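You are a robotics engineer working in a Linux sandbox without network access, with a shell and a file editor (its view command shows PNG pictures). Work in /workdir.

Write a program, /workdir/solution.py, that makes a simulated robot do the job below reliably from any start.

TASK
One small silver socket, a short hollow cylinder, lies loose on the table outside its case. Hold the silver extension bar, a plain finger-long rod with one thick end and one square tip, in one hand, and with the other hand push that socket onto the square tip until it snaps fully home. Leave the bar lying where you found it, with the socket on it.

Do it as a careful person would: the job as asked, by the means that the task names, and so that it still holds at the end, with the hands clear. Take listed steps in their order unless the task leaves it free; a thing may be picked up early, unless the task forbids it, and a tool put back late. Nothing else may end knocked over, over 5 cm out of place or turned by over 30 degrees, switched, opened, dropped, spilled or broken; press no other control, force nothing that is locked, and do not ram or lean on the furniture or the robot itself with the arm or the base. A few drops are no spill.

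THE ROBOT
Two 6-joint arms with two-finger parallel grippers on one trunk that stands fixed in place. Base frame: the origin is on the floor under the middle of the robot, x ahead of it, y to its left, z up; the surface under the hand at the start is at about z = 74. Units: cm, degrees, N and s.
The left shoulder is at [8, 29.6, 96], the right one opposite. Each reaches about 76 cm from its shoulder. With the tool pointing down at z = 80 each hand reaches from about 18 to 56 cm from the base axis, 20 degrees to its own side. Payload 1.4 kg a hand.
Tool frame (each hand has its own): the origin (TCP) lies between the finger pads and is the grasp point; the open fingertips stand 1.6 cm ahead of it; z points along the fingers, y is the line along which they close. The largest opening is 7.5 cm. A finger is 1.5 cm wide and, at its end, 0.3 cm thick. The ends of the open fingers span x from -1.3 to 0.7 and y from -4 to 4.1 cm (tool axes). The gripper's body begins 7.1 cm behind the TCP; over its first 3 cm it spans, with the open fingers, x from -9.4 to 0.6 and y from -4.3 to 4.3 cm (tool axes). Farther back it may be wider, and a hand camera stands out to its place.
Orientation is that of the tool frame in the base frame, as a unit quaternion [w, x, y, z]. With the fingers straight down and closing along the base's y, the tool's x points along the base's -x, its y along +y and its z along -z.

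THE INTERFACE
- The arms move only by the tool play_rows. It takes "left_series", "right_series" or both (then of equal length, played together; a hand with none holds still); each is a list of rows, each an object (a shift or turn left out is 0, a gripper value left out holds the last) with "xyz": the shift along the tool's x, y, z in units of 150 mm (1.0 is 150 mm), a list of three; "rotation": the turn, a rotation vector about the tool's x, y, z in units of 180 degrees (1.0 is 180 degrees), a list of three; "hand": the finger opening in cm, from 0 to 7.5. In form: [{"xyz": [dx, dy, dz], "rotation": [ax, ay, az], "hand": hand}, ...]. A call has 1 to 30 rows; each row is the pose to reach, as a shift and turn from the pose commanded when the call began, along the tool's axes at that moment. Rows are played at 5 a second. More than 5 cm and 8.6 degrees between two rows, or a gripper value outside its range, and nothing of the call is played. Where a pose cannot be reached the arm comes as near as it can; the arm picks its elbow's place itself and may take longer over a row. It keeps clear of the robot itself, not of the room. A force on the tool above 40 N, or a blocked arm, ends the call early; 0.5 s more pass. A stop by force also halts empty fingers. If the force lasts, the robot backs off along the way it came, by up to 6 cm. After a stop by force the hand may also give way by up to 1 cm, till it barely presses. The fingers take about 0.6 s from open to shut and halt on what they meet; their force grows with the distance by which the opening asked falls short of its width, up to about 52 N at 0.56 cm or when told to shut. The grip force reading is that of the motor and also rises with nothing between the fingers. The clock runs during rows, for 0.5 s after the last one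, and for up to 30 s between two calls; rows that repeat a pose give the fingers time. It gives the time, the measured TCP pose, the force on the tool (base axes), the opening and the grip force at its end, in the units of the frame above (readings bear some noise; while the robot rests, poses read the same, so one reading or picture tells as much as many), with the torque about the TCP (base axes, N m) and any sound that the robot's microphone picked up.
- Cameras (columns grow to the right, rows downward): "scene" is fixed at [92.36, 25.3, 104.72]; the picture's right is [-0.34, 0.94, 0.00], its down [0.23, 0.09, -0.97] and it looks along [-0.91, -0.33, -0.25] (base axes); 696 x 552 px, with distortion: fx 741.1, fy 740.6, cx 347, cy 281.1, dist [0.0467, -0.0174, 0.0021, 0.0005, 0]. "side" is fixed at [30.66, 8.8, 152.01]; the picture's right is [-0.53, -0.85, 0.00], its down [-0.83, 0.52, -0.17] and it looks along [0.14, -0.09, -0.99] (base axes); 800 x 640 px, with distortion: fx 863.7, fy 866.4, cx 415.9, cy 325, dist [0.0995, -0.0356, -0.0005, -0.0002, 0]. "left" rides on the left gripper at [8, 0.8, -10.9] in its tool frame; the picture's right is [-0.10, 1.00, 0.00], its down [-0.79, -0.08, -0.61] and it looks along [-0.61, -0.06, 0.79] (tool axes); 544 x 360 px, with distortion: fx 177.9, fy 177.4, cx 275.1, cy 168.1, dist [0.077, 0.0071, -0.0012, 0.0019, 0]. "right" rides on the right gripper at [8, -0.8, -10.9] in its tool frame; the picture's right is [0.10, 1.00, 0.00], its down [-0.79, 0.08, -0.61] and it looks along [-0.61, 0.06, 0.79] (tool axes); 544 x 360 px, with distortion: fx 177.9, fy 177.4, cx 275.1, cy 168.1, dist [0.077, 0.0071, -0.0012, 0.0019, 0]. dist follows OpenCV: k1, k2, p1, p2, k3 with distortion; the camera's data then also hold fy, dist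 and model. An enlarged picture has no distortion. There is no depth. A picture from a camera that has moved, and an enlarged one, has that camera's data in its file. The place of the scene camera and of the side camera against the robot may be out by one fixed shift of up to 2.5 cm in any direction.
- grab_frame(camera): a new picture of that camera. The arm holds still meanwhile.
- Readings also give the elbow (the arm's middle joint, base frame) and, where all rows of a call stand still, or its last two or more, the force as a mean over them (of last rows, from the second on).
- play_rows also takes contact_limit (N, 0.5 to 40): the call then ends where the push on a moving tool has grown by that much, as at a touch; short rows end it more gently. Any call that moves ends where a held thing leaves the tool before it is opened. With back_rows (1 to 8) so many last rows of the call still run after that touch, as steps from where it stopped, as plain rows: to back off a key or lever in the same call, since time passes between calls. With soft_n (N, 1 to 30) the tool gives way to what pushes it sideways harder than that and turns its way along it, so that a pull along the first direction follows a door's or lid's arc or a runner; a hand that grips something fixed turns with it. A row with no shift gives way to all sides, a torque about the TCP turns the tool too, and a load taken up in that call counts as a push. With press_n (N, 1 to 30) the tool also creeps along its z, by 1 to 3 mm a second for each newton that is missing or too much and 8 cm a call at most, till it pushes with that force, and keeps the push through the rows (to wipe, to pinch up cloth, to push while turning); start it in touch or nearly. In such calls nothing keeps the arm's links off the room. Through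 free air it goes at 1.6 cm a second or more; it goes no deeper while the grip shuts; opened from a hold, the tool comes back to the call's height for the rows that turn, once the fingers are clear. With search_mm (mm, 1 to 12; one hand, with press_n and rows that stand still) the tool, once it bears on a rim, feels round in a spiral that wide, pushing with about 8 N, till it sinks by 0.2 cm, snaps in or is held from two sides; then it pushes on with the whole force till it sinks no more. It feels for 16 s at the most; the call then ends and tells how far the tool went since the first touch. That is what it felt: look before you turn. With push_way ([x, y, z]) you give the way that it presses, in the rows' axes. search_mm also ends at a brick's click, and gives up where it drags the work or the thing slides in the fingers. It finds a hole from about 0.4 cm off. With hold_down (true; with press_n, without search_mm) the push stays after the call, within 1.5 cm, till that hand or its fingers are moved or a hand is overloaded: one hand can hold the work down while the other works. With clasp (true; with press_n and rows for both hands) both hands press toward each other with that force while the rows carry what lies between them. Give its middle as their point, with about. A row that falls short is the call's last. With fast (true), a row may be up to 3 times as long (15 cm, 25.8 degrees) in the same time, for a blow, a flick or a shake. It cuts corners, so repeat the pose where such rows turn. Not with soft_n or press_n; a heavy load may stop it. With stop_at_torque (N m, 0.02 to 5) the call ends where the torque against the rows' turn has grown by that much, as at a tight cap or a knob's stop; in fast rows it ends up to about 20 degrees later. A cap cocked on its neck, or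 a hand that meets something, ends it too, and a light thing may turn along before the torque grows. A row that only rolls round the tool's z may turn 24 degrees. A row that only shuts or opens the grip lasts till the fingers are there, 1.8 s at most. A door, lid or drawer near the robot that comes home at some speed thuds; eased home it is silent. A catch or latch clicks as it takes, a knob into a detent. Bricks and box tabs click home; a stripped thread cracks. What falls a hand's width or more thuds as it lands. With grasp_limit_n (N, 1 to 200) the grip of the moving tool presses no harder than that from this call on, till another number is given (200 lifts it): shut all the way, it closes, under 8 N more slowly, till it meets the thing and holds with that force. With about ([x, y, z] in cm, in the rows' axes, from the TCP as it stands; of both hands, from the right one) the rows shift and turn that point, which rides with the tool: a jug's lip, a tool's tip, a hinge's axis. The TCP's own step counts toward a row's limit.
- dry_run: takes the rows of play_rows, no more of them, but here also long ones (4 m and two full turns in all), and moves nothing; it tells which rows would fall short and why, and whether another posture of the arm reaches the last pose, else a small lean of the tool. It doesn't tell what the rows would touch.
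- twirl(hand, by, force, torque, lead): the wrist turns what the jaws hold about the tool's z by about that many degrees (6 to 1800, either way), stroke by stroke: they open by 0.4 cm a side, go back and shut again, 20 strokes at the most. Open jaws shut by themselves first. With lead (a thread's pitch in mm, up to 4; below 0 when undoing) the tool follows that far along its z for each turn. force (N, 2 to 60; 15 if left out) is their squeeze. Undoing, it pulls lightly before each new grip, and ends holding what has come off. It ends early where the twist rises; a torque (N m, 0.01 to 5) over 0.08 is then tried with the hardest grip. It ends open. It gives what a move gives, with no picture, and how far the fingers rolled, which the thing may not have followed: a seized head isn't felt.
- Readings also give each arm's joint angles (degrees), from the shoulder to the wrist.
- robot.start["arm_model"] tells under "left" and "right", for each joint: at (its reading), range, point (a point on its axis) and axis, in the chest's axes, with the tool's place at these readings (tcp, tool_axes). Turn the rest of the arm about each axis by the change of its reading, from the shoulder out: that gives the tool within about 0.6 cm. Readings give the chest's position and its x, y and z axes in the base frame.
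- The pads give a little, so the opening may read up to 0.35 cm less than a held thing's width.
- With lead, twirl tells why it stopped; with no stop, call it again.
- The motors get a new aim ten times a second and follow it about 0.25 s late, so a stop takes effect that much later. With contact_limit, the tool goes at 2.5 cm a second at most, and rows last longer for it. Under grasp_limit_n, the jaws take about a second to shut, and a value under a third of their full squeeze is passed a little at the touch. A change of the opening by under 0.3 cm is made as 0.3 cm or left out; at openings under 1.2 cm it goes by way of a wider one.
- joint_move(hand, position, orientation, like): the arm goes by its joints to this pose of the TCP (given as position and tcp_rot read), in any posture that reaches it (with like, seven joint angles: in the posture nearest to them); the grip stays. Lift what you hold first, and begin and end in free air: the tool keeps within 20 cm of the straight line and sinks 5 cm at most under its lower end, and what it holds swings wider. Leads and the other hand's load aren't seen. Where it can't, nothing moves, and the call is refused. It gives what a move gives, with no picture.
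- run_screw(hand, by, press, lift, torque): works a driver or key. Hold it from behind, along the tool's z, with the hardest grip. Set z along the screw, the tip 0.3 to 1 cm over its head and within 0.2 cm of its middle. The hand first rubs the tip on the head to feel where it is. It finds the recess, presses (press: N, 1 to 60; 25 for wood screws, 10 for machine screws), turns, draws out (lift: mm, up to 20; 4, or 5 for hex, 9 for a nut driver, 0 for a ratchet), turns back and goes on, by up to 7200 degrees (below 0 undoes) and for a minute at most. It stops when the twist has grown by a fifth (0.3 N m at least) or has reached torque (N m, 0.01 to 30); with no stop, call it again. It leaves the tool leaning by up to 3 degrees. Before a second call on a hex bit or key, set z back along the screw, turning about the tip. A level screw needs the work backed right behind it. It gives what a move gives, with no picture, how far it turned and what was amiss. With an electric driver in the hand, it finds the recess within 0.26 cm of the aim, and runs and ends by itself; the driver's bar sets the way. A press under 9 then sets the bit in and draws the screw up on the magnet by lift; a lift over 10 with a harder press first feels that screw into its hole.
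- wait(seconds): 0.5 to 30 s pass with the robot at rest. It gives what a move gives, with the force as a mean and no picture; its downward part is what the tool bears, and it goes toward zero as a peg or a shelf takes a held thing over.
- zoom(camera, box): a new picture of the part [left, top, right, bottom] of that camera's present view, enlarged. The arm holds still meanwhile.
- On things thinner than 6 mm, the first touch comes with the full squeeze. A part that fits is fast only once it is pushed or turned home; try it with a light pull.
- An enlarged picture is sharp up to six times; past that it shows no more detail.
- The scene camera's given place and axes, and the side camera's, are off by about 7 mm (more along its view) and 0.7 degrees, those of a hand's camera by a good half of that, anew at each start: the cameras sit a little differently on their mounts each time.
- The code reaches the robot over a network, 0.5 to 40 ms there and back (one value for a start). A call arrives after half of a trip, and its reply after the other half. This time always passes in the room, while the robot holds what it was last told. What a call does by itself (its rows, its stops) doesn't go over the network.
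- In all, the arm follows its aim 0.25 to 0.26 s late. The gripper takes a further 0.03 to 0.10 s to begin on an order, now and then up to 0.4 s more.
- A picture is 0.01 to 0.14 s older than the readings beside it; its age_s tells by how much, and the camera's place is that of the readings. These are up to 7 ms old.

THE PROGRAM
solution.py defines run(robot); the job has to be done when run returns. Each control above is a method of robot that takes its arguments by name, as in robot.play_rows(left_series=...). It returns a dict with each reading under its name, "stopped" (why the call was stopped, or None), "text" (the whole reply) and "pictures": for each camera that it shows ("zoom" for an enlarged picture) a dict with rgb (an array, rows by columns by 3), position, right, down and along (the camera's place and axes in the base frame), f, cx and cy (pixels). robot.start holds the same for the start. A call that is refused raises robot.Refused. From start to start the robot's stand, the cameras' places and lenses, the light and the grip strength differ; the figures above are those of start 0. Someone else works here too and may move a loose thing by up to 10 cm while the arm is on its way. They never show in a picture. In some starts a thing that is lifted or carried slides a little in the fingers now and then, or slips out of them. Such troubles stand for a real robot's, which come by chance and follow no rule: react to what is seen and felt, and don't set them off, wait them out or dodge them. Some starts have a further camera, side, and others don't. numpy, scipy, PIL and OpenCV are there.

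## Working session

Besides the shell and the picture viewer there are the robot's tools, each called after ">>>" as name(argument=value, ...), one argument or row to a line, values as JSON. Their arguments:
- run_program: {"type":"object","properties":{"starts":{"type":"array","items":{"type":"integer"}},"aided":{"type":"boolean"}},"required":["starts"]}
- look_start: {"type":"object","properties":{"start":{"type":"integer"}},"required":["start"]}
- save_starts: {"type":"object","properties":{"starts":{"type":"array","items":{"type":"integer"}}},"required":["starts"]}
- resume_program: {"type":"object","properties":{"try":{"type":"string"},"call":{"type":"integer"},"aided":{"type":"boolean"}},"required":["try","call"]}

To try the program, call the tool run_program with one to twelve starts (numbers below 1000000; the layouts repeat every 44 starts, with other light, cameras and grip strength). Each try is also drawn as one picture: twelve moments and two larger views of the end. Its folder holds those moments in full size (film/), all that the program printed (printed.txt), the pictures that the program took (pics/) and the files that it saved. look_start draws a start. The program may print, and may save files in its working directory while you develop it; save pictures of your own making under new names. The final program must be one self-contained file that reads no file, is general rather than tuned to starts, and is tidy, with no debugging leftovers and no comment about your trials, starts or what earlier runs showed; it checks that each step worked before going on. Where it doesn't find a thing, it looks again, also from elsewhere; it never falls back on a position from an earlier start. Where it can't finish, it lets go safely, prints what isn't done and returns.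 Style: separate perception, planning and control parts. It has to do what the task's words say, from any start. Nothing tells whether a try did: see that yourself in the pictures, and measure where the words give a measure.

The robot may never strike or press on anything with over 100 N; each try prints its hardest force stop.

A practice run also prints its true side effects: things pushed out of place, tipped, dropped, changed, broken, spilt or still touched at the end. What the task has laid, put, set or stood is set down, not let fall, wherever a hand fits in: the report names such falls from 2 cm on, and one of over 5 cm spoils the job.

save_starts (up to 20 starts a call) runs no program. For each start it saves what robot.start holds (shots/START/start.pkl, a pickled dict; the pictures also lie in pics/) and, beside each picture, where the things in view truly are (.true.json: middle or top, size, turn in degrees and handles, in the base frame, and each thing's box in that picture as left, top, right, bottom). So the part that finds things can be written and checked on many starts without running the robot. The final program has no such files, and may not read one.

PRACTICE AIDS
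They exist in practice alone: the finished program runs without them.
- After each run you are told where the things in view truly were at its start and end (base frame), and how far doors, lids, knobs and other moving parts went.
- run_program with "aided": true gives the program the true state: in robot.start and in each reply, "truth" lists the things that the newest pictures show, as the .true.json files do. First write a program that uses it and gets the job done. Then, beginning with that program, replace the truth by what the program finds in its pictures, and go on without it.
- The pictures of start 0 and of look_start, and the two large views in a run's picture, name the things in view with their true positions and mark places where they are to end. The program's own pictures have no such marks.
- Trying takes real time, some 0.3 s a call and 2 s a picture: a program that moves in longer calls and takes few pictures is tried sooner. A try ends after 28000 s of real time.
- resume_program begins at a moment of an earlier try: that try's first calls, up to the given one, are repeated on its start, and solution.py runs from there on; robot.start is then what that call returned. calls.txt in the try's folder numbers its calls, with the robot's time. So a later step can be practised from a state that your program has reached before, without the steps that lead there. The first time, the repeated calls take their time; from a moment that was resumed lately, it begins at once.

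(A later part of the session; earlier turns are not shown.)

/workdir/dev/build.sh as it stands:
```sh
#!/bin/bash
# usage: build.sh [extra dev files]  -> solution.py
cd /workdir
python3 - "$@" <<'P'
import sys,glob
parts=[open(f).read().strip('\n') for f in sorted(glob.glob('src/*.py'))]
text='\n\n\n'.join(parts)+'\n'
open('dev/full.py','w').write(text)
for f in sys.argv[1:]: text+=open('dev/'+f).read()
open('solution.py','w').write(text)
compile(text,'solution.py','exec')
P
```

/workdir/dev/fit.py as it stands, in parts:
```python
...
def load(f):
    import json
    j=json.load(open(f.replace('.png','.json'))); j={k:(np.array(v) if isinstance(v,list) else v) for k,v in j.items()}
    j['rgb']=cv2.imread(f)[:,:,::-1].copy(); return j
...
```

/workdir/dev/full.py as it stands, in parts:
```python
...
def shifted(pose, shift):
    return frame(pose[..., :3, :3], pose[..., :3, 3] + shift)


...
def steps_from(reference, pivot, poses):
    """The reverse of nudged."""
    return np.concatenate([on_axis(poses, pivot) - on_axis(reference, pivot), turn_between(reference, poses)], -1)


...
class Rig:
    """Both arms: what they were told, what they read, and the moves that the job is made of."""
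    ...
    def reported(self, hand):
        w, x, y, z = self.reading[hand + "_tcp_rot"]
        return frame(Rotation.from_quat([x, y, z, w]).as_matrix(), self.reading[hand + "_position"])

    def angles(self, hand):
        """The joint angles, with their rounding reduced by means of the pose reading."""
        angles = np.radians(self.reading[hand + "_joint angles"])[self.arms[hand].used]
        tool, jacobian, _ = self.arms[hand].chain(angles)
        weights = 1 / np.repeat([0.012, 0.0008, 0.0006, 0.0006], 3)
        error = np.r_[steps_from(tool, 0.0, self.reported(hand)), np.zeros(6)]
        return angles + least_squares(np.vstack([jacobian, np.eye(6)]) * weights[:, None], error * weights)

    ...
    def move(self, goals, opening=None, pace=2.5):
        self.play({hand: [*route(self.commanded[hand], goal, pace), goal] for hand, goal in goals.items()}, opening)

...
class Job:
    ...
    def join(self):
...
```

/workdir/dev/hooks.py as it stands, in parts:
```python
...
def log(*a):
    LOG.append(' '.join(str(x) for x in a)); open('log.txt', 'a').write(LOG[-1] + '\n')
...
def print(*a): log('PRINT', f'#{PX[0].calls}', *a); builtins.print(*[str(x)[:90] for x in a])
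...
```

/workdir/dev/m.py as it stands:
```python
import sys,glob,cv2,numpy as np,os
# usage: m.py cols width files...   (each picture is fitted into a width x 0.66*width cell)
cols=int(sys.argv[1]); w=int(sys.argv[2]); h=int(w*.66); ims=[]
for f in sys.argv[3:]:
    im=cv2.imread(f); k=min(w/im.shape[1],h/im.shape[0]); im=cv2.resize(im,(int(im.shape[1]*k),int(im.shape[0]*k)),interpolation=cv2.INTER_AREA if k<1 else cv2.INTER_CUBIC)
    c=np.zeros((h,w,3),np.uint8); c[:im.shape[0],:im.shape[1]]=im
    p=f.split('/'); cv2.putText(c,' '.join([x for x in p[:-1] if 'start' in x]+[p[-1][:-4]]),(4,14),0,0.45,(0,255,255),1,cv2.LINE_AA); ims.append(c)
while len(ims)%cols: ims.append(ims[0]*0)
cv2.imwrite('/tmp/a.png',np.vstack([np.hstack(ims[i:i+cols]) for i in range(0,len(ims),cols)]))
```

View /workdir/runs/029_start13/film.png

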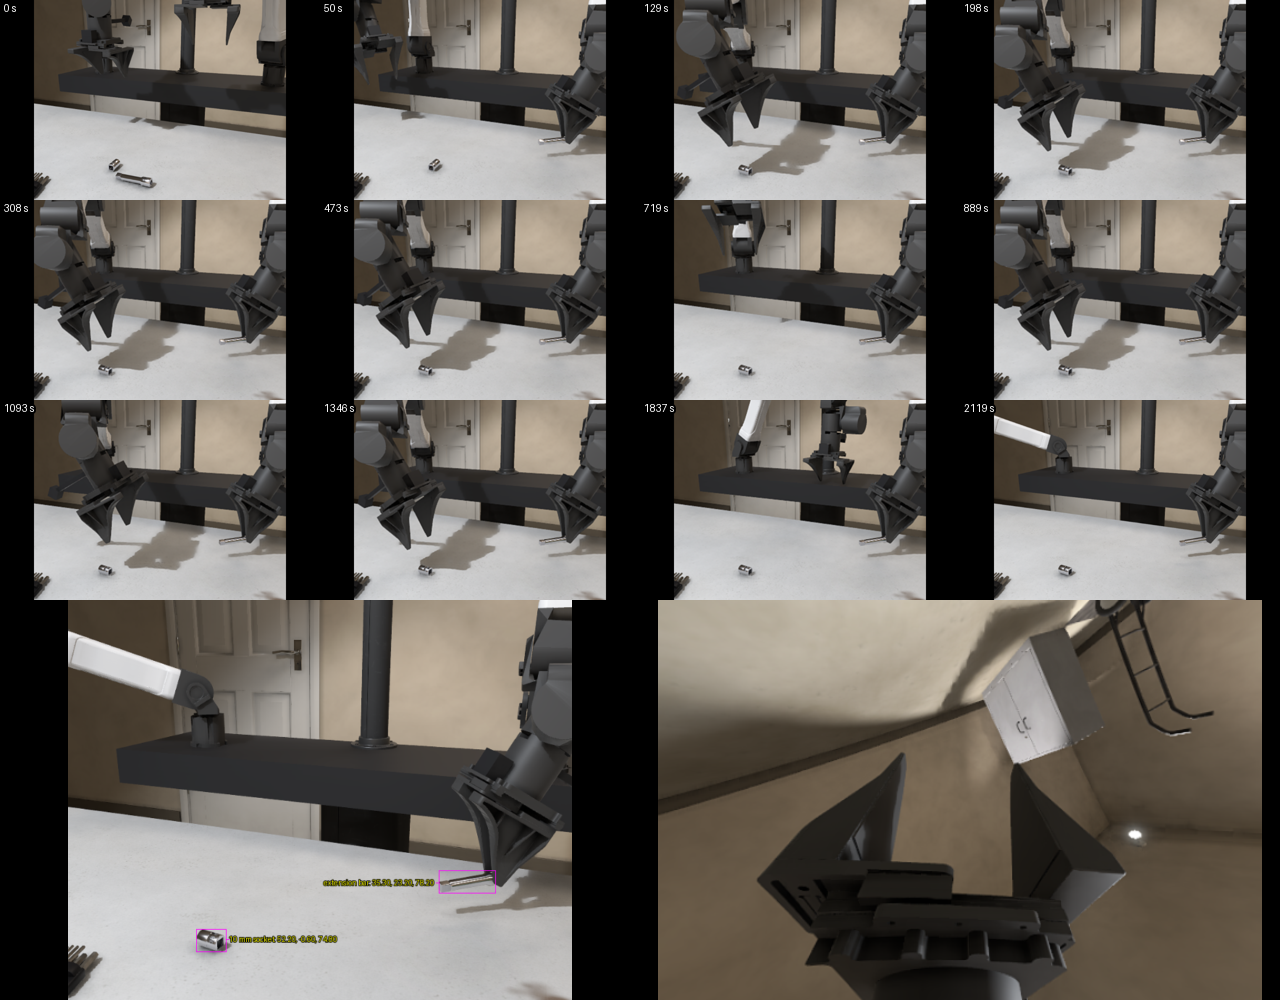

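```bash
cd /workdir && python3 dev/m.py 3 540 runs/029_start13/o043.jpg runs/029_start13/o050.jpg runs/029_start13/o058.jpg runs/029_start13/o066.jpg runs/029_start13/o092.jpg runs/029_start13/o099.jpg; grep -n "^#\|PRINT" runs/029_start13/log.txt | cut -c1-260 | tail -60; python3 - <<'P'
import pickle,numpy as np
T=pickle.load(open('/workdir/runs/029_start13/trace.pkl','rb'))
for c,r in T:
    if 60<=c<=69 or 96<=c<=116: print(c,r['clock'],r['right_position'],r['right_joint angles'],r['right_width'],r['right_gripper_force'],r['right_wrist_force'])
P
```

```text
1205:#1891 t=1945.7 None ["right hand out of reach, approached as far as the arm can: row 2 (row 2: the arm would meet the robot's body; short by 0.7 cm and 1.0 degrees)"]
1206:#1892 t=1946.4 None ["right hand out of reach, approached as far as the arm can: row 1 (row 1: the arm would meet the robot's body; short by 0.4 cm and 1.0 degrees)"]
1210:#1897 t=1953.8 None ['right hand out of reach, approached as far as the arm can: row 9 (row 9: joint 4 at its end (1 is at the shoulder); short by 0.7 cm and 3.0 degrees)']
1211:#1898 t=1955.9 None ['right hand out of reach, approached as far as the arm can: row 8 (row 8: joint 4 at its end (1 is at the shoulder); short by 0.6 cm and 4.0 degrees)']
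1214:#1900 t=1956.9 None ['right hand out of reach, approached as far as the arm can: row 2 (row 2: joint 4 at its end (1 is at the shoulder); short by 2.5 cm and 4.0 degrees)']
1217:#1902 t=1958.7 None ["right hand out of reach, approached as far as the arm can: row 6 (row 6: the arm would meet the robot's body; short by 0.4 cm and 5.0 degrees)"]
1220:#1904 t=1960.3 None ['right hand out of reach, approached as far as the arm can: row 5 (row 5: joint 4 at its end (1 is at the shoulder); short by 0.2 cm and 5.0 degrees)']
1235:#1910 t=1967.1 None ['right hand out of reach, approached as far as the arm can: row 9 (row 9: joint 4 at its end (1 is at the shoulder); short by 0.3 cm and 2.0 degrees)']
1236:#1911 t=1970.2 None ['right hand out of reach, approached as far as the arm can: row 13 (row 13: joint 6 at its end (1 is at the shoulder); short by 0.5 cm and 3.0 degrees)']
1237:#1912 t=1974.9 None ['right hand out of reach, approached as far as the arm can: row 21 (row 21: joint 4 at its end (1 is at the shoulder); short by 0.3 cm and 2.0 degrees)']
1238:#1913 t=1976.0 None ['right hand out of reach, approached as far as the arm can: row 3 (row 3: joint 4 at its end (1 is at the shoulder); short by 0.5 cm and 6.0 degrees)']
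1239:#1914 t=1979.7 None ["right hand out of reach, approached as far as the arm can: row 16 (row 16: the arm would meet the robot's body; short by 0.3 cm and 4.0 degrees)"]
1240:#1918 t=1994.5 None ['right hand out of reach, approached as far as the arm can: row 26 (row 26: joint 4 at its end (1 is at the shoulder); short by 0.2 cm and 3.0 degrees)']
1241:#1919 t=1995.2 None ['right hand out of reach, approached as far as the arm can: row 1 (row 1: joint 4 at its end (1 is at the shoulder); short by 0.2 cm and 4.0 degrees)']
1242:#1920 t=1995.9 None ['right hand out of reach, approached as far as the arm can: row 1 (row 1: joint 4 at its end (1 is at the shoulder); short by 0.2 cm and 5.0 degrees)']
1243:#1921 t=1996.8 None ['right hand out of reach, approached as far as the arm can: row 2 (row 2: joint 4 at its end (1 is at the shoulder); short by 0.3 cm and 6.0 degrees)']
1244:#1922 t=1997.8 None ['right hand out of reach, approached as far as the arm can: row 2 (row 2: joint 4 at its end (1 is at the shoulder); short by 0.7 cm and 0.0 degrees)']
1245:#1923 t=1998.5 None ['right hand out of reach, approached as far as the arm can: row 1 (row 1: joint 4 at its end (1 is at the shoulder); short by 0.8 cm and 1.0 degrees)']
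1246:#1924 t=1999.2 None ['right hand out of reach, approached as far as the arm can: row 1 (row 1: the arm would meet the other arm; short by 1.0 cm and 1.0 degrees)']
1247:#1925 t=2005.7 None ['right hand out of reach, approached as far as the arm can: row 30 (row 30: joint 4 at its end (1 is at the shoulder); short by 1.1 cm and 4.0 degrees)']
1248:#1926 t=2006.4 None ['right hand out of reach, approached as far as the arm can: row 1 (row 1: joint 4 at its end (1 is at the shoulder); short by 1.1 cm and 4.0 degrees)']
1249:#1927 t=2007.1 None ['right hand out of reach, approached as far as the arm can: row 1 (row 1: joint 4 at its end (1 is at the shoulder); short by 1.0 cm and 4.0 degrees)']
1250:#1928 t=2007.9 None ['right hand out of reach, approached as far as the arm can: row 1 (row 1: joint 4 at its end (1 is at the shoulder); short by 0.6 cm and 2.0 degrees)']
1254:PRINT #1929 Setback: the socket was not found within reach
1261:#1931 t=2011.2 None ['right hand out of reach, approached as far as the arm can: row 12 (row 12: joint 6 at its end (1 is at the shoulder); short by 0.5 cm and 1.0 degrees)']
1271:#1938 t=2025.0 None ['right hand out of reach, approached as far as the arm can: row 3 (row 3: joint 4 at its end (1 is at the shoulder); short by 0.9 cm and 2.0 degrees)']
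1272:#1939 t=2025.9 None ['right hand out of reach, approached as far as the arm can: row 2 (row 2: joint 4 at its end (1 is at the shoulder); short by 1.5 cm and 3.0 degrees)']
1273:#1940 t=2027.2 None ['right hand out of reach, approached as far as the arm can: row 4 (row 4: joint 4 at its end (1 is at the shoulder); short by 0.8 cm and 2.0 degrees)']
1274:#1941 t=2029.3 None ['right hand out of reach, approached as far as the arm can: row 8 (row 8: joint 4 at its end (1 is at the shoulder); short by 0.8 cm and 1.0 degrees)']
1275:#1942 t=2034.8 None ['right hand out of reach, approached as far as the arm can: row 24 (row 24: the arm is stretched; short by 0.9 cm and 1.0 degrees)']
1276:#1943 t=2035.5 None ['right hand out of reach, approached as far as the arm can: row 1 (row 1: the arm is stretched; short by 1.3 cm and 2.0 degrees)']
1277:#1944 t=2041.8 None ['right hand out of reach, approached as far as the arm can: row 29 (row 29: joint 4, 5 at its end (1 is at the shoulder); short by 0.8 cm and 1.0 degrees)']
1278:#1945 t=2042.6 None ['right hand out of reach, approached as far as the arm can: row 1 (row 1: joint 4, 5 at its end (1 is at the shoulder); short by 0.9 cm and 1.0 degrees)']
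1279:#1946 t=2043.3 None ['right hand out of reach, approached as far as the arm can: row 1 (row 1: joint 4, 5 at its end (1 is at the shoulder); short by 0.7 cm and 1.0 degrees)']
1280:#1947 t=2044.4 None ['right hand out of reach, approached as far as the arm can: row 3 (row 3: joint 4, 5 at its end (1 is at the shoulder); short by 0.8 cm and 1.0 degrees)']
1281:#1948 t=2045.3 None ['right hand out of reach, approached as far as the arm can: row 2 (row 2: joint 4, 5 at its end (1 is at the shoulder); short by 0.9 cm and 1.0 degrees)']
1282:#1951 t=2054.4 None ["right hand out of reach, approached as far as the arm can: row 2 (row 2: the arm can't take that pose from this posture; short by 0.5 cm and 2.0 degrees)"]
1283:#1952 t=2055.2 None ["right hand out of reach, approached as far as the arm can: row 1 (row 1: the arm can't take that pose from this posture; short by 0.8 cm and 4.0 degrees)"]
1287:#1955 t=2064.1 None ['right hand out of reach, approached as far as the arm can: row 9 (row 9: joint 4, 5 at its end (1 is at the shoulder); short by 0.6 cm and 3.0 degrees)']
1288:#1956 t=2064.8 None ['right hand out of reach, approached as far as the arm can: row 1 (row 1: joint 5 at its end (1 is at the shoulder); short by 0.4 cm and 2.0 degrees)', 'the right forearm leant on something, up to 5 N']
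1291:#1958 t=2065.8 None ['right hand out of reach, approached as far as the arm can: row 2 (row 2: joint 4, 5 at its end (1 is at the shoulder); short by 0.3 cm and 3.0 degrees)', 'the right forearm leant on something, up to 10 N']
1294:#1960 t=2069.8 None ['the right forearm leant on something, up to 12 N']
1297:#1962 t=2071.6 None ['right hand out of reach, approached as far as the arm can: row 6 (row 6: joint 4 at its end (1 is at the shoulder); short by 0.8 cm and 5.0 degrees)']
1300:PRINT #1963 Setback: the socket was not found within reach
1307:#1965 t=2073.0 None ['right hand out of reach, approached as far as the arm can: row 3 (row 3: joint 4 at its end (1 is at the shoulder); short by 0.8 cm and 4.0 degrees)']
1340:PRINT #1980 Setback: the socket was not found within reach
1368:#1991 t=2103.1 None ['right hand out of reach, approached as far as the arm can: row 14 (row 14: the arm is stretched; short by 0.6 cm and 1.0 degrees)']
1369:#1992 t=2103.8 None ['right hand out of reach, approached as far as the arm can: row 1 (row 1: the arm is stretched; short by 0.8 cm and 1.0 degrees)']
1370:#1993 t=2104.7 None ['right hand out of reach, approached as far as the arm can: row 2 (row 2: the arm is stretched; short by 0.8 cm and 1.0 degrees)']
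1371:#1995 t=2109.6 stopped in row 11 (right hand): the arm was blocked (forearm on something outside); the commanded pose is now the measured one ['the right forearm leant on something, up to 44 N', 'hardest press of base, trunk or arm so far: 41 N', 'stops s
1372:PRINT #1995 Setback: stopped in row 11 (right hand): the arm was blocked (forearm on something outside)
1378:#1997 t=2112.7 stopped in row 12 (right hand): the force on the tool passed its limit at 40 N (the readings are from after the stop); the commanded pose is now the measured one ['the right forearm leant on something, up to 10 N', 'hardest press of base, t
1379:PRINT #1997 Setback: stopped in row 12 (right hand): the force on the tool passed its limit at 40 N (the readings are from after the stop)
1385:#1999 t=2115.1 stopped in row 9 (right hand): the force on the tool passed its limit at 40 N (the readings are from after the stop); the commanded pose is now the measured one ['hardest press of base, trunk or arm so far: 41 N', 'stops so far: 3, the hard
1386:PRINT #1999 Setback: stopped in row 9 (right hand): the force on the tool passed its limit at 40 N (the readings are from after the stop)
1392:#2001 t=2117.3 stopped in row 8 (right hand): the force on the tool passed its limit at 40 N (the readings are from after the stop); the commanded pose is now the measured one ['hardest press of base, trunk or arm so far: 41 N', 'stops so far: 4, the hard
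1393:PRINT #2001 Setback: stopped in row 8 (right hand): the force on the tool passed its limit at 40 N (the readings are from after the stop)
1399:#2003 t=2119.5 stopped in row 7 (right hand): the force on the tool passed its limit at 40 N (the readings are from after the stop); the commanded pose is now the measured one ['hardest press of base, trunk or arm so far: 41 N', 'stops so far: 5, the hard
1400:PRINT #2003 Setback: stopped in row 7 (right hand): the force on the tool passed its limit at 40 N (the readings are from after the stop)
1401:PRINT #2003 Not done: the socket is not on the bar.
60 69.3 [47.32, 1.54, 77.88] [41.3, 48.4, 0.0, 86.7, 15.2, 110.5, 32.5] 3.0 0.1 [2.3, 3.0, 0.0]
61 70.2 [47.27, 1.17, 77.77] [41.1, 48.4, 0.0, 86.9, 15.5, 110.7, 32.3] 3.0 0.0 [0.6, -0.2, -0.4]
62 71.1 [47.23, 1.41, 77.79] [41.3, 48.4, 0.0, 86.8, 15.4, 110.6, 32.4] 3.0 0.1 [-0.2, 0.1, -0.3]
64 72.1 [47.28, 1.37, 77.8] [41.3, 48.5, 0.0, 86.7, 15.4, 110.8, 32.4] 3.0 0.1 [-5.2, -5.9, 2.4]
65 73.0 [47.34, 1.36, 77.57] [41.3, 48.5, 0.0, 87.7, 13.7, 110.8, 32.4] 3.0 0.2 [2.5, 1.8, 0.0]
67 75.2 [47.34, 1.34, 77.55] [41.3, 48.5, 0.0, 87.7, 13.7, 110.8, 32.4] 0.0 44.4 [-0.4, -0.7, 0.2]
68 76.9 [46.99, 1.0, 80.33] [41.2, 45.0, 0.0, 86.5, 19.6, 110.8, 32.3] 0.0 44.4 [0.4, -0.6, -2.6]
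97 109.2 [50.57, -1.71, 77.87] [30.2, 48.5, 0.0, 87.0, 11.4, 78.8, -16.6] 2.96 0.1 [-2.0, -1.8, 1.0]
98 110.1 [50.53, -1.75, 77.54] [30.2, 48.5, 0.0, 88.1, 9.9, 78.8, -16.7] 2.96 0.1 [1.9, 0.9, 0.0]
100 112.1 [50.53, -1.73, 77.57] [30.3, 48.4, 0.0, 88.1, 9.9, 78.8, -16.8] 0.0 44.5 [1.1, 0.9, -0.3]
101 113.8 [50.11, -2.04, 80.37] [30.2, 45.0, 0.0, 86.7, 16.0, 78.7, -16.9] 0.0 44.4 [-0.3, -0.5, -2.0]
103 115.5 [50.07, -2.03, 83.35] [30.2, 42.0, 0.0, 84.7, 21.0, 78.7, -17.0] 0.0 44.4 [-1.8, -1.7, -1.8]
104 117.8 [37.89, -9.95, 98.3] [32.1, 6.3, 0.0, 99.2, 46.1, 89.6, -0.5] 7.49 0.0 [2.7, 2.1, 0.7]
107 121.8 [54.37, 1.0, 86.77] [28.6, 69.7, 0.0, 22.7, 67.1, 64.2, -52.3] 7.49 0.0 [-8.5, -4.6, -0.8]
108 123.5 [49.73, -1.13, 83.24] [28.9, 52.4, 0.0, 63.5, 46.5, 64.2, -52.0] 7.49 0.0 [10.8, 6.9, -0.2]
109 124.8 [51.95, -0.21, 85.1] [28.7, 57.2, 0.0, 50.6, 53.2, 64.2, -52.6] 7.49 0.0 [-7.5, -2.7, -0.1]
110 126.0 [52.0, -0.3, 83.95] [28.5, 60.1, 0.0, 47.5, 55.3, 63.7, -53.2] 7.49 0.1 [-5.3, -2.1, 0.2]
111 126.9 [52.0, -0.21, 84.04] [28.4, 60.6, 0.0, 46.2, 56.2, 63.4, -53.2] 7.49 0.1 [0.3, 1.3, 0.5]
112 127.8 [52.0, -0.21, 84.03] [28.4, 60.6, 0.0, 46.2, 56.2, 63.4, -53.2] 7.49 0.1 [-1.3, 1.2, 0.5]
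113 128.7 [52.01, -0.25, 84.02] [28.4, 60.6, 0.0, 46.3, 56.2, 63.4, -53.2] 7.49 0.1 [-2.9, -0.9, 0.1]
114 129.6 [52.0, -0.29, 84.01] [28.4, 60.6, 0.0, 46.3, 56.2, 63.4, -53.2] 7.49 0.0 [-3.0, -1.8, 0.1]
116 131.8 [51.85, -1.61, 82.45] [26.9, 54.5, 0.0, 62.3, 42.7, 62.7, -50.4] 5.47 0.0 [6.9, 2.6, -0.3]
```

View /tmp/a.png

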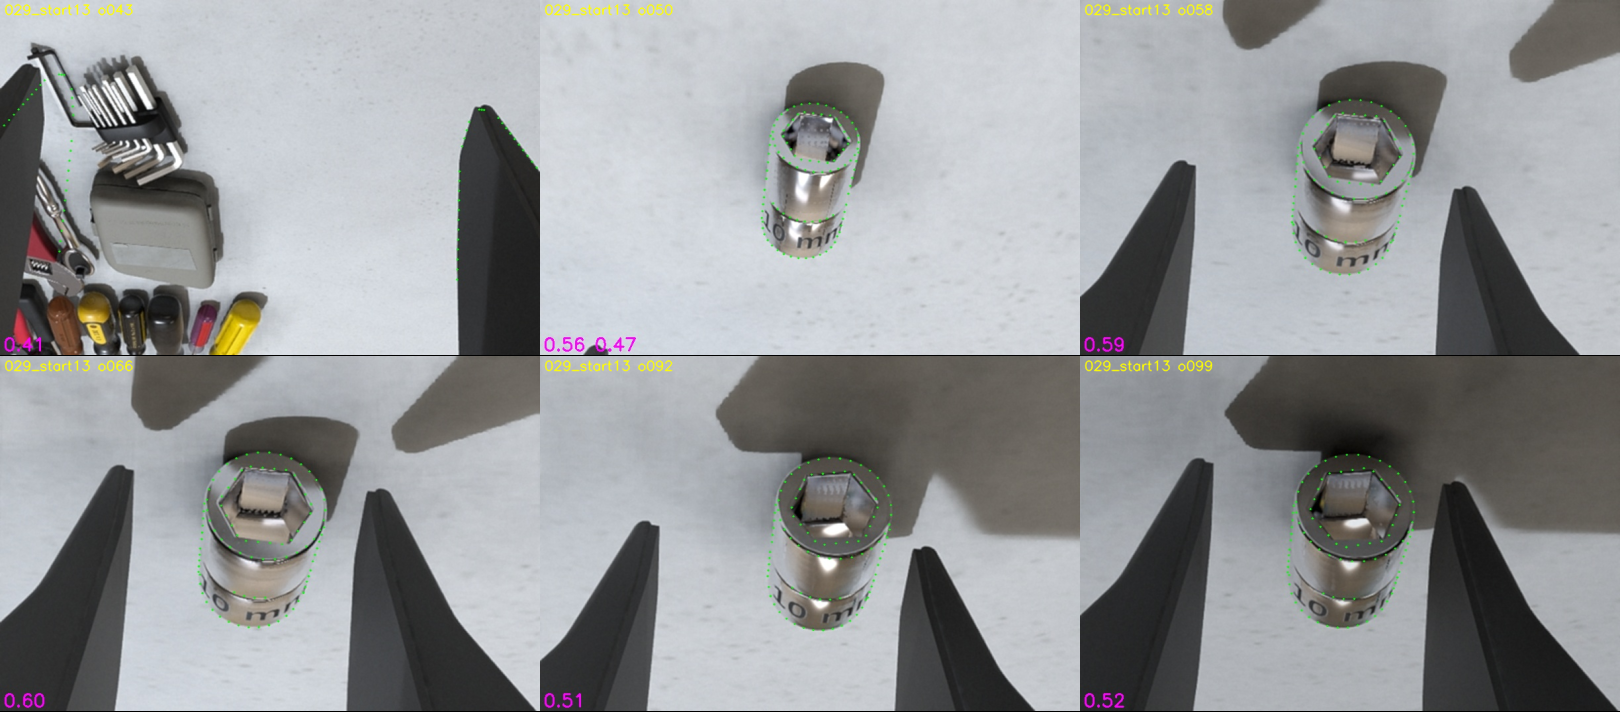

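```bash
cd /workdir && grep -h "fingers" runs/02[5-9]_*/log.txt | grep " fit " | awk '{print $4, $8,$9,$10,$11}' | sort -n | tr '\n' ';' | cut -c1-2500; echo; grep -v truth runs/029_start17/log.txt | sed -n '/^meet/,/^engage/p' | cut -c1-150 | head -120
```

```text
0.41 [-0.04 -0.23 0.11] [;0.43 [-0.11 -0.03 -0.8 ];0.50 [-0.17 0.19 -0.47] [-0.;0.51 [ 0.06 0.02 -0.61];0.52 [ 0.12 0. -0.58];0.53 [ 0.48 -0.28 0.09];0.53 [-0.2 0.11 -0.75] [-0.;0.54 [0.27 0.41 0.12] [;0.55 [0.47 0.42 0.68] [;0.56 [ 0.6 -0.14 0.2;0.56 [0.27 0.42 0.11] [;0.57 [ 0.15 -0.06 -0.39];0.57 [-0.11 0.31 -0.15] [0.;0.57 [-0.68 -0.1 -0.43] [-0.;0.57 [-0.68 -0.1 -0.43] [-0.;0.58 [-0.15 -0.06 -0.78] [-0.;0.58 [-0.2 0.11 -0.1 ];0.58 [-0.36 0.01 -0.24] [-0.;0.59 [-0.11 0.31 -0.15] [0.;0.61 [0.4 0.22 0.59] [;0.61 [0.47 0.4 0.69] [;0.62 [ 0.37 -0.17 -0.1;0.62 [0.13 0.15 0.22] [;0.63 [-0.11 -0.26 0.3 ];0.63 [-0.27 0.27 -0. ];0.63 [0.05 0.29 0.09] [;0.64 [-0.1 -0.25 0.29] [0.;0.65 [ 0.02 -0.07 0.49];0.65 [0.12 0.1 0.1 ];0.66 [0.2 0.69 0.31] [;0.67 [0.22 0.48 0.59] [;0.68 [0.11 0.27 0.48] [-0.;0.75 [0.34 0.26 1.09] [;

meet #73 t=82.3 
  fit #78 bar 0.67 roll 0 d [ 0.01  0.01 -0.04] [ 0.1  0.1 -0.1]
  fit #78 bar 0.67 roll 0 d [ 0.01  0.01 -0.05] [ 0.2  0.1 -0.1]
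  fit #80 socket 0.70 roll 0 d [ 0.   -0.   -0.01] [-0.2  0.7  1.1]
  fit #80 socket 0.71 roll 0 d [ 0.01  0.   -0.01] [0.  0.3 0.5]
  fit #81 bar 0.37 roll 0 d [-3.24  2.93  2.18] [-2.5 -0.5 -4.5]
  fit #79 socket 0.45 roll 0 d [-0.34 -0.33 -0.45] [ 1.5 -2.1  0.7]
 look #81 [-6.77  6.13  5.77] [-0.2  0.6 -1.7] -> [-9.4   4.9   8.24] [-4.9 -2.1 -7. ]
  fit #85 bar 0.66 roll 0 d [ 0.   -0.    0.03] [-0.1  0.  -0.2]
  fit #85 bar 0.66 roll 0 d [ 0.   -0.01  0.06] [-0.2 -0.  -0.3]
  fit #87 socket 0.60 roll 0 d [0.   0.   0.01] [ 0.  0. -0.]
  fit #87 socket 0.60 roll 0 d [0.   0.   0.02] [-0.  0.  0.]
  fit #88 bar 0.18 roll 0 d [-0.41  0.26 -0.41] [-1.  -0.1  0.6]
  fit #86 socket 0.48 roll 0 d [-0.76  0.19 -0.78] [-0.4  0.9 -1. ]
  fit #89 bar 0.66 roll 0 d [ 0.   -0.    0.02] [-0.   0.  -0.1]
  fit #89 bar 0.66 roll 0 d [ 0.   -0.01  0.05] [-0.1  0.  -0.1]
  fit #91 socket 0.59 roll 0 d [ 0.    0.   -0.01] [0.1 0.  0. ]
  fit #91 socket 0.60 roll 0 d [ 0.    0.   -0.02] [ 0.1 -0.   0. ]
  fit #92 bar 0.45 roll 0 d [-1.13 -0.02  0.01] [ 0.4 -1.1 -0. ]
  fit #90 socket 0.13 roll 0 d [ 0.01 -0.02 -0.05] [-0. -0. -0.]
  fit #93 bar 0.65 roll 0 d [ 0.   -0.    0.01] [-0.  0. -0.]
  fit #93 bar 0.64 roll 0 d [ 0.   -0.    0.03] [-0.  0. -0.]
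  fit #95 socket 0.60 roll 0 d [ 0.    0.   -0.01] [ 0. -0.  0.]
  fit #95 socket 0.60 roll 0 d [ 0.    0.   -0.03] [-0.   0.  -0.1]
  fit #96 bar 0.52 roll 0 d [-0.    0.    0.07] [ 1.1  0.4 -0.3]
  fit #94 socket 0.11 roll 0 d [ 0.27 -0.36 -0.82] [0.1 1.1 0.9]
 look #96 [-0.05  0.01  4.12] [ 0.8 -0.  -0.2] -> [-0.87  0.66  3.57] [ 3.   1.1 -1.3]
PRINT #96 Setback: the two parts are not both seen from both hands
take_stock #96 t=99.9 
check_hold #97 t=103.7 left
  fit #98 bar 0.66 roll 0 d [-0.   -0.   -0.08] [ 0.1 -0.1 -0.3]
  held left [0.07 0.02 0.16] [-0.   0.6  0.6] roll 170 Hold(lean=0.5585053606381855, turn=0.0)
check_hold #98 t=103.7 right
  fit #99 socket 0.61 roll 0 d [-0. -0. -0.] [ 0.2 -0.1 -0.1]
  held right [0.02 0.03 0.04] [-0.   1.1  0.6] roll 4 Hold(lean=0.5585053606381855, turn=0.0)
meet #99 t=103.7 
  fit #103 bar 0.67 roll 0 d [ 0.   -0.01  0.06] [-0.   0.2  0.4]
  fit #103 bar 0.67 roll 0 d [ 0.   -0.01  0.08] [-0.1  0.2  0.5]
  fit #105 socket 0.70 roll 0 d [ 0.   -0.   -0.03] [ 0.1 -0.   0.4]
  fit #105 socket 0.70 roll 0 d [ 0.   -0.   -0.04] [ 0.1 -0.1  0.5]
  fit #106 bar 0.40 roll 0 d [-3.07  3.07  1.67] [-2.  -1.3 -4.6]
  fit #104 socket 0.45 roll 0 d [-0.48 -0.39 -0.32] [ 1.9 -3.1 -0.4]
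 look #106 [-7.23  5.53  5.88] [-0.   0.7 -1.7] -> [-9.68  4.2   8.03] [-4.6 -2.5 -8.3]
  fit #108 bar 0.66 roll 0 d [0.   0.   0.02] [-0.2  0.1 -0.1]
  fit #108 bar 0.66 roll 0 d [-0.   -0.    0.03] [-0.2  0.1 -0.1]
  fit #110 socket 0.59 roll 0 d [-0.  0. -0.] [ 0.2 -0.2 -0.3]
  fit #110 socket 0.58 roll 0 d [-0.    0.    0.01] [ 0.4 -0.5 -1. ]
  fit #111 bar 0.32 roll 0 d [-0.56 -0.85  0.3 ] [ 0.8 -0.3  0.5]
  fit #109 socket 0.41 roll 0 d [-0.91  0.28 -0.21] [-0.1  0.6 -0. ]
  fit #112 bar 0.63 roll 0 d [ 0.   -0.    0.02] [-0.1  0.  -0. ]
  fit #112 bar 0.62 roll 0 d [ 0.   -0.01  0.04] [-0.1  0.  -0. ]
  fit #114 socket 0.58 roll 0 d [-0. -0.  0.] [ 0.1 -0.1 -0.1]
  fit #114 socket 0.59 roll 0 d [-0.    0.    0.01] [ 0.3 -0.3 -0.5]
  fit #115 bar 0.35 roll 0 d [-0.83  0.11  0.11] [ 0.5 -2.2  0.5]
  fit #113 socket 0.27 roll 0 d [-0.08  0.63  0.56] [-1.5 -0.7 -3.2]
  fit #116 bar 0.65 roll 0 d [ 0.   -0.    0.02] [-0.  -0.  -0.2]
  fit #116 bar 0.65 roll 0 d [ 0.   -0.01  0.05] [-0.1 -0.1 -0.5]
  fit #118 socket 0.58 roll 0 d [ 0.  0. -0.] [ 0.1 -0.1 -0.1]
  fit #118 socket 0.60 roll 0 d [-0.   -0.    0.03] [ 0.3 -0.4 -0.6]
  fit #119 bar 0.42 roll 0 d [-0.01 -0.    0.02] [-0.2  0.   0.1]
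  fit #117 socket 0.34 roll 0 d [-0.07  0.61  0.44] [-2.   0.5  0.3]
 look #119 [0.05 0.33 4.03] [-0.4 -0.1  0.1] -> [-0.26  1.32  4.7 ] [-0.4  3.4  1.2]
  fit #128 bar 0.61 roll 0 d [-0.   -0.01  0.02] [ 0.4 -0.   0.1]
  fit #128 bar 0.62 roll 0 d [-0.   -0.01  0.02] [0.4 0.  0.2]
  fit #129 socket 0.59 roll 0 d [ 0.    0.   -0.01] [0.  0.  0.1]
  fit #129 socket 0.59 roll 0 d [ 0.    0.   -0.02] [0.1 0.  0.3]
  fit #129 bar 0.28 roll 0 d [-0.4   0.04  0.11] [0.3 0.4 0.3]
  fit #128 socket 0.30 roll 0 d [ 0.03  0.24 -0.15] [-0.1  0.4  1.5]
  fit #130 bar 0.59 roll 0 d [-0.   -0.01  0.01] [0.1 0.  0. ]
  fit #130 bar 0.59 roll 0 d [-0.   -0.01  0.04] [ 0.3 -0.1 -0.2]
  fit #132 socket 0.58 roll 0 d [ 0.    0.   -0.01] [ 0. -0.  0.]
  fit #132 socket 0.58 roll 0 d [-0.    0.   -0.01] [ 0.1 -0.1  0.2]
  fit #133 bar 0.33 roll 0 d [-0.43  0.03 -0.05] [-0.4  3.4 -0.6]
  fit #131 socket 0.42 roll 0 d [ 0.03  0.15 -0.71] [ 0.7  0.9 -0.1]
  fit #134 bar 0.60 roll 0 d [-0.    0.    0.02] [-0.   0.  -0.1]
  fit #134 bar 0.61 roll 0 d [-0.01 -0.    0.07] [-0.1  0.  -0.2]
  fit #136 socket 0.60 roll 0 d [ 0.    0.   -0.01] [ 0.1 -0.   0. ]
  fit #136 socket 0.60 roll 0 d [ 0.    0.   -0.02] [ 0.1 -0.   0.2]
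  fit #137 bar 0.43 roll 0 d [-0.88  0.19  0.04] [-0.6  2.9 -0.8]
  fit #135 socket 0.15 roll 0 d [-0.02  0.03  0.05] [-0.  -0.1  0.1]
 look #137 [0.31 0.07 1.41] [-2.2 -0.   0.3] -> [-0.12 -0.18  1.05] [-1.6 -3.2  0.7]
PRINT #137 Setback: the two parts are not both seen from both hands
take_stock #137 t=121.2 
check_hold #138 t=124.9 left
  fit #139 bar 0.63 roll 0 d [-0.01 -0.02  0.03] [ 0.3 -0.3 -0.4]
  held left [0.04 0.02 0.21] [-0.   0.6  0.5] roll 170 Hold(lean=0.5585053606381855, turn=0.0)
check_hold #139 t=124.9 right
  fit #140 socket 0.61 roll 0 d [0.01 0.   0.04] [-0.3  0.7  0.3]
  held right [0.   0.03 0.07] [-0.   1.2  0.4] roll 4 Hold(lean=0.5585053606381855, turn=0.0)
meet #140 t=124.9 
  fit #144 bar 0.66 roll 0 d [ 0.01 -0.   -0.  ] [0.  0.3 0.7]
  fit #144 bar 0.66 roll 0 d [ 0. -0.  0.] [0.  0.3 0.7]
  fit #146 socket 0.67 roll 0 d [ 0.    0.   -0.07] [ 0.1 -0.2  0.4]
  fit #146 socket 0.68 roll 0 d [ 0.    0.01 -0.08] [ 0.1 -0.2  0.5]
  fit #147 bar 0.39 roll 0 d [-3.08  3.02  1.75] [-2.1 -1.  -3.9]
  fit #145 socket 0.44 roll 0 d [-0.46 -0.3  -0.41] [ 1.8 -3.  -0.4]
 look #147 [-7.52  5.58  5.42] [ 0.   0.7 -2.2] -> [-9.94  4.28  7.63] [-4.6 -2.6 -8.2]
  fit #150 bar 0.64 roll 0 d [ 0.   -0.    0.04] [-0.1  0.1 -0. ]
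  fit #150 bar 0.64 roll 0 d [-0.   -0.01  0.1 ] [-0.2  0.1 -0.1]
  fit #152 socket 0.59 roll 0 d [0. 0. 0.] [-0.1 -0.  -0.5]
  fit #152 socket 0.58 roll 0 d [0.   0.   0.02] [-0.1 -0.2 -1.1]
  fit #153 bar 0.17 roll 0 d [-0.71  0.6   0.02] [-0.1 -0.3  0. ]
  fit #151 socket 0.47 roll 0 d [-0.88  0.27 -0.47] [-0.3  0.5 -0.1]
  fit #154 bar 0.65 roll 0 d [-0.   -0.    0.02] [-0.1  0.  -0.1]
  fit #154 bar 0.66 roll 0 d [-0.01 -0.01  0.05] [-0.1 -0.1 -0.6]
  fit #156 socket 0.59 roll 0 d [-0.   -0.    0.02] [ 0.  -0.  -0.1]
  fit #156 socket 0.59 roll 0 d [-0.01 -0.    0.07] [ 0.  -0.2 -0.6]
  fit #157 bar 0.44 roll 0 d [-0.06 -0.14  0.34] [ 1.3 -0.9  0.6]
  fit #155 socket 0.49 roll 0 d [ 0.14 -0.15 -0.33] [0.1 0.3 0. ]
 look #157 [-0.03  0.05  4.28] [-1.2 -0.  -0.4] -> [0.19 0.98 3.77] [0.6 1.5 0.6]
  fit #166 bar 0.59 roll 0 d [-0.   -0.    0.02] [-0.   0.1  0.1]
  fit #166 bar 0.60 roll 0 d [-0.   -0.01  0.05] [-0.   0.2  0.3]
  fit #167 socket 0.57 roll 0 d [-0. -0.  0.] [ 0.1 -0.  -0.1]
  fit #167 socket 0.57 roll 0 d [-0. -0.  0.] [ 0.2 -0.1 -0.5]
  fit #167 bar 0.47 roll 0 d [-0.03  0.01  0.03] [-0.2 -0.2  0.5]
  fit #166 socket 0.60 roll 0 d [ 0.04  0.   -0.07] [-0.1 -0.  -0. ]
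 look #167 [-0.05  0.    1.62] [-2.4  0.  -0.3] -> [-0.06 -0.03  1.59] [-2.7  0.3 -0. ]
  pressing from [-0.06 -0.03  1.59] [-2.7  0.3 -0. ]
engage #167 t=143.1 
```

```bash
cd /workdir && python3 dev/m.py 4 480 runs/029_start17/o0{79,81,86,88,90,92,94,96}.jpg runs/029_start17/o{155,157,166,167}.jpg
```

```text
(no output)
```

View /tmp/a.png

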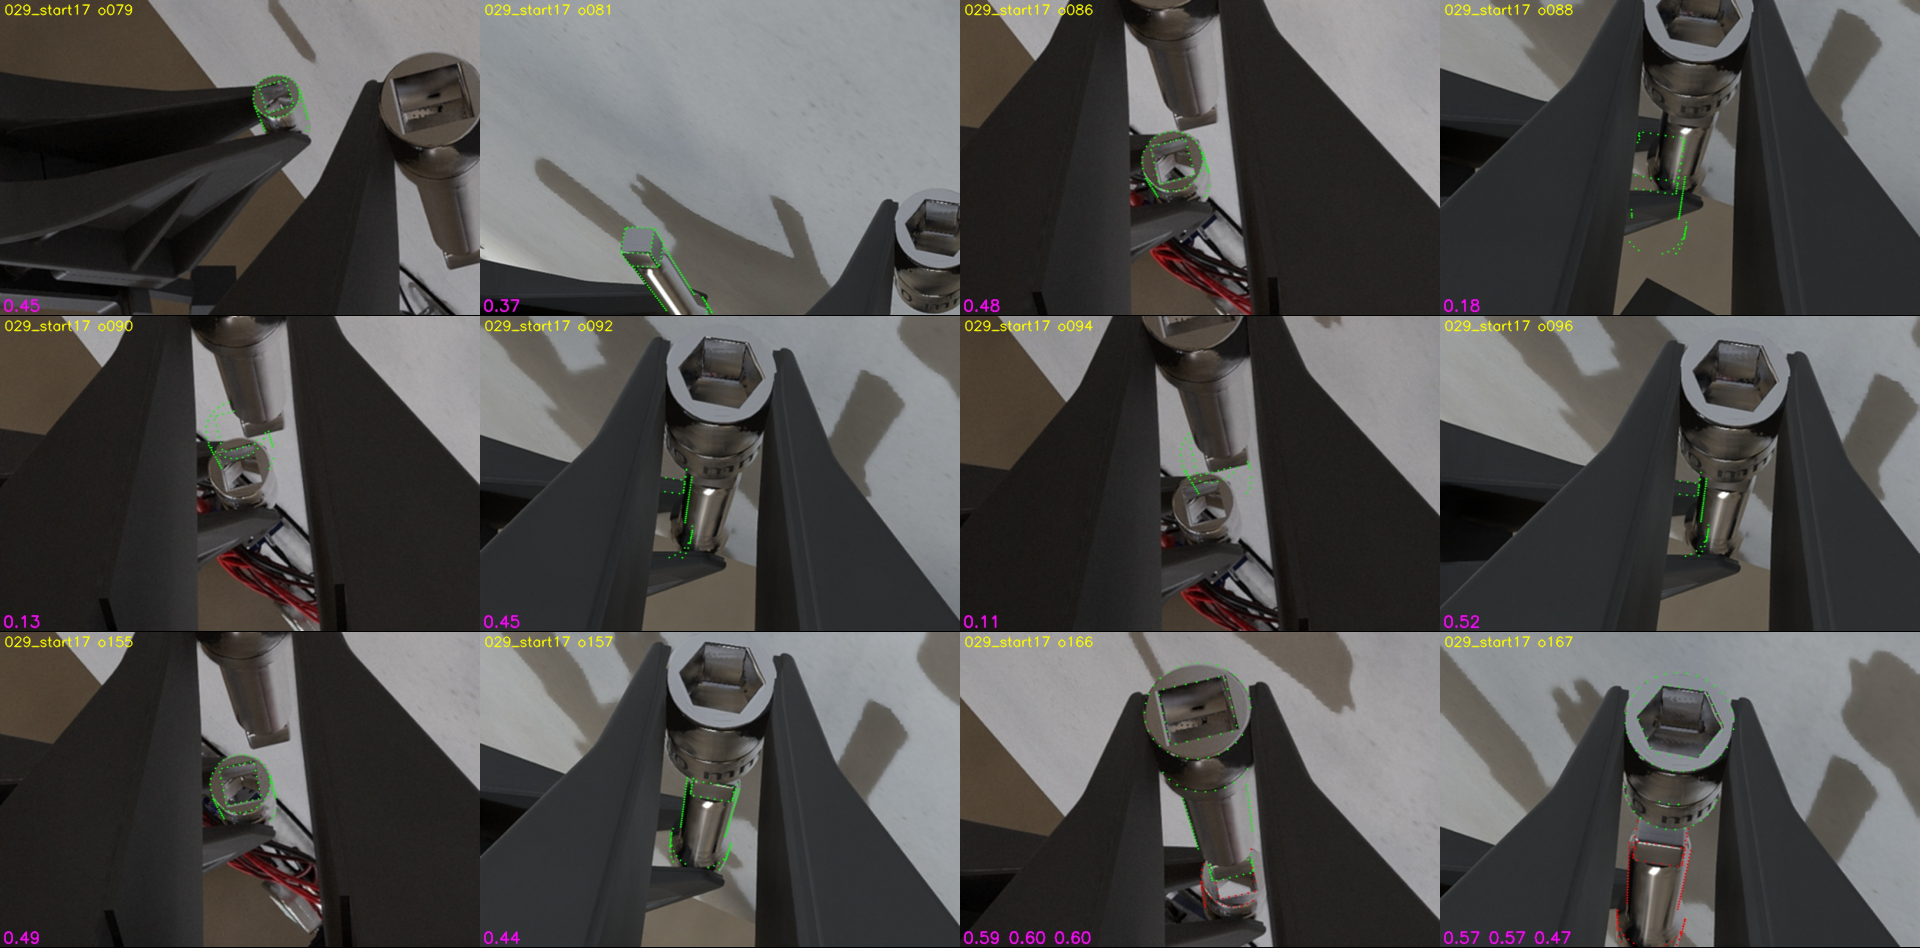

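```bash
cd /workdir && python3 - <<'P'
import glob,re
for f in sorted(glob.glob('runs/02[789]_*/log.txt')):
    L=[l for l in open(f) if 'truth' not in l]
    out=[]
    for i,l in enumerate(L):
        if l.startswith(' look #'):
            fits=[x.split() for x in L[max(0,i-6):i] if x.startswith('  fit')]
            out.append('/'.join(x[2][0]+x[3][1:] for x in fits[-2:])+' d%.1f'%(sum(float(v)**2 for v in re.findall(r'-?\d+\.\d*',L[i-2].split(' d ')[1])[:3])**.5 if ' d ' in L[i-2] else -1))
    print(f[5:17],' | '.join(out)[:200])
P
cat dev/replay.py
```

```text
027_start2/l 
028_start11/ 
028_start12/ b.44/s.52 d0.9 | b.44/s.42 d1.0 | b.57/s.42 d0.3 | b.53/s.56 d0.1
028_start13/ 
028_start14/ b.49/s.44 d1.8 | b.42/s.51 d0.5 | b.57/s.51 d0.1
028_start15/ b.53/s.51 d1.4 | b.47/s.54 d0.2 | b.61/s.60 d0.0
028_start16/ b.46/s.56 d2.9 | b.48/s.57 d0.5 | b.50/s.50 d0.1
028_start17/ b.12/s.42 d2.6 | b.45/s.43 d0.6 | b.14/s.30 d0.4
028_start18/ 
028_start19/ b.48/s.54 d1.9 | b.45/s.48 d0.3 | b.52/s.49 d0.1
028_start20/ b.47/s.52 d2.6 | b.51/s.42 d0.9 | b.41/s.48 d0.5 | b.57/s.54 d0.1
028_start21/ b.50/s.57 d1.7 | b.40/s.52 d0.5 | b.41/s.55 d0.1
028_start22/ b.22/s.54 d0.8 | b.42/s.51 d3.1 | b.52/s.47 d0.7 | b.47/s.44 d0.1
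029_start11/ b.46/s.55 d1.4 | b.45/s.36 d2.5 | b.46/s.35 d0.6 | b.42/s.53 d0.1
029_start13/ 
029_start17/ b.37/s.45 d4.9 | b.52/s.11 d0.1 | b.40/s.45 d4.7 | b.42/s.34 d0.0 | b.43/s.15 d0.9 | b.39/s.44 d4.7 | b.44/s.49 d0.4 | b.47/s.60 d0.0
029_start18/ b.41/s.49 d1.9 | b.44/s.46 d0.1 | b.55/s.57 d0.2
029_start23/ b.40/s.54 d1.5 | b.49/s.48 d1.9 | b.56/s.52 d0.5 | b.49/s.62 d0.1
029_start24/ b.46/s.52 d1.7 | b.48/s.44 d2.1 | b.59/s.48 d0.2 | b.43/s.60 d0.1
"""usage: replay.py RUN [extra.py]: runs the present src on the recorded replies of a run (perception test)"""
import sys, pickle, glob, json, re, os, cv2, numpy as np
run_dir = '/workdir/runs/' + sys.argv[1]; start = re.search(r'start(\d+)', run_dir).group(1)
def picture(f):
    j = json.load(open(f[:-4] + '.json')); j['rgb'] = cv2.imread(f)[..., ::-1].copy(); return j
class Replay:
    Refused = RuntimeError
    def __init__(s):
        s.start = pickle.load(open(f'/workdir/shots/{start}/start.pkl', 'rb'))
        tr = dict(pickle.load(open(run_dir + '/trace.pkl', 'rb'))); zs = iter(sorted(glob.glob(run_dir + '/pics/*zoom.png')))
        n = len(open(run_dir + '/calls.txt').read().strip().split('\n'))
        s.rec = [tr.get(i) or next(zs, None) for i in range(1, n + 1)]; s.i = 0; s.last = s.start
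    def play_rows(s, **k):
        s.skip(); return {**s.last, 'text': '', 'stopped': None}
    def skip(s):
        while s.i < len(s.rec) and isinstance(s.rec[s.i], dict): s.last = s.rec[s.i]; s.i += 1
    def zoom(s, **k):
        s.skip()
        if s.i >= len(s.rec) or s.rec[s.i] is None: raise SystemExit
        s.i += 1; return {**s.last, 'text': '', 'pictures': {'zoom': picture(s.rec[s.i - 1])}}

os.makedirs('/tmp/rp/' + sys.argv[1], exist_ok=True); os.chdir('/tmp/rp/' + sys.argv[1])
for f in glob.glob('*'): os.remove(f)
exec(open('/workdir/dev/full.py').read() + open('/workdir/dev/hooks.py').read())
Rig.settle = lambda *a, **k: None
def _stop(*a, **k): raise SystemExit
Joiner.engage = _stop
for f in sys.argv[2:]: exec(open(f).read())
run(Replay())
```

```bash
cd /workdir && cat > dev/y1.py <<'P'

def run(robot):
    np.set_printoptions(precision=2, suppress=True, linewidth=200)
    rig = Rig(robot); hand = 'right'; arm = rig.arms[hand]
    print(np.degrees(arm.low), np.degrees(arm.high))
    def show(tag):
        d = steps_from(rig.commanded[hand], 0, rig.reported(hand))
        print(tag, rig.reading['clock'], 'off', d[:3], np.degrees(d[3:]), np.degrees(rig.angles(hand)), [l[:150] for l in rig.reading['text'].split('\n') if not l.startswith(('left_', 'right_', 'clock', 'chest'))])
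    home = rig.commanded[hand]
    rig.move({hand: shifted(home, [3, 0, 0])}); show('a')
    rig.move({hand: home}); show('b')
    rig.move({hand: shifted(home, [30, 0, 0])}); show('far')
    print([k for k in rig.reading])
    pose = rig.reported(hand)
    x, y, z, w = Rotation.from_matrix(pose[:3, :3]).as_quat()
    try:
        rig.reading = robot.joint_move(hand=hand, position=pose[:3, 3].tolist(), orientation=[w, x, y, z], like=rig.reading[hand + '_joint angles'])
    except robot.Refused as e: print('refused', e)
    rig.commanded[hand] = pose; show('sync')
    rig.move({hand: shifted(home, [3, 0, 0])}); show('a')
    rig.move({hand: home}); show('b')
    rig.move({hand: shifted(home, [-30, 15, 0])}); show('near')
    pose = rig.reported(hand)
    x, y, z, w = Rotation.from_matrix(pose[:3, :3]).as_quat()
    try:
        rig.reading = robot.joint_move(hand=hand, position=pose[:3, 3].tolist(), orientation=[w, x, y, z], like=rig.reading[hand + '_joint angles'])
    except robot.Refused as e: print('refused', e)
    rig.commanded[hand] = pose; show('sync')
    rig.move({hand: shifted(home, [3, 0, 0])}); show('a')
    rig.move({hand: home}); show('b')
    rig.move({hand: shifted(home, [3, 45, 0])}); show('other')
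    pose = rig.reported(hand)
    x, y, z, w = Rotation.from_matrix(pose[:3, :3]).as_quat()
    try:
        rig.reading = robot.joint_move(hand=hand, position=pose[:3, 3].tolist(), orientation=[w, x, y, z], like=rig.reading[hand + '_joint angles'])
    except robot.Refused as e: print('refused', e)
    rig.commanded[hand] = pose; show('sync')
    rig.move({hand: shifted(home, [3, 0, 0])}); show('a')
    rig.move({hand: home}); show('b')
P
dev/build.sh y1.py
```

```text
(no output)
```

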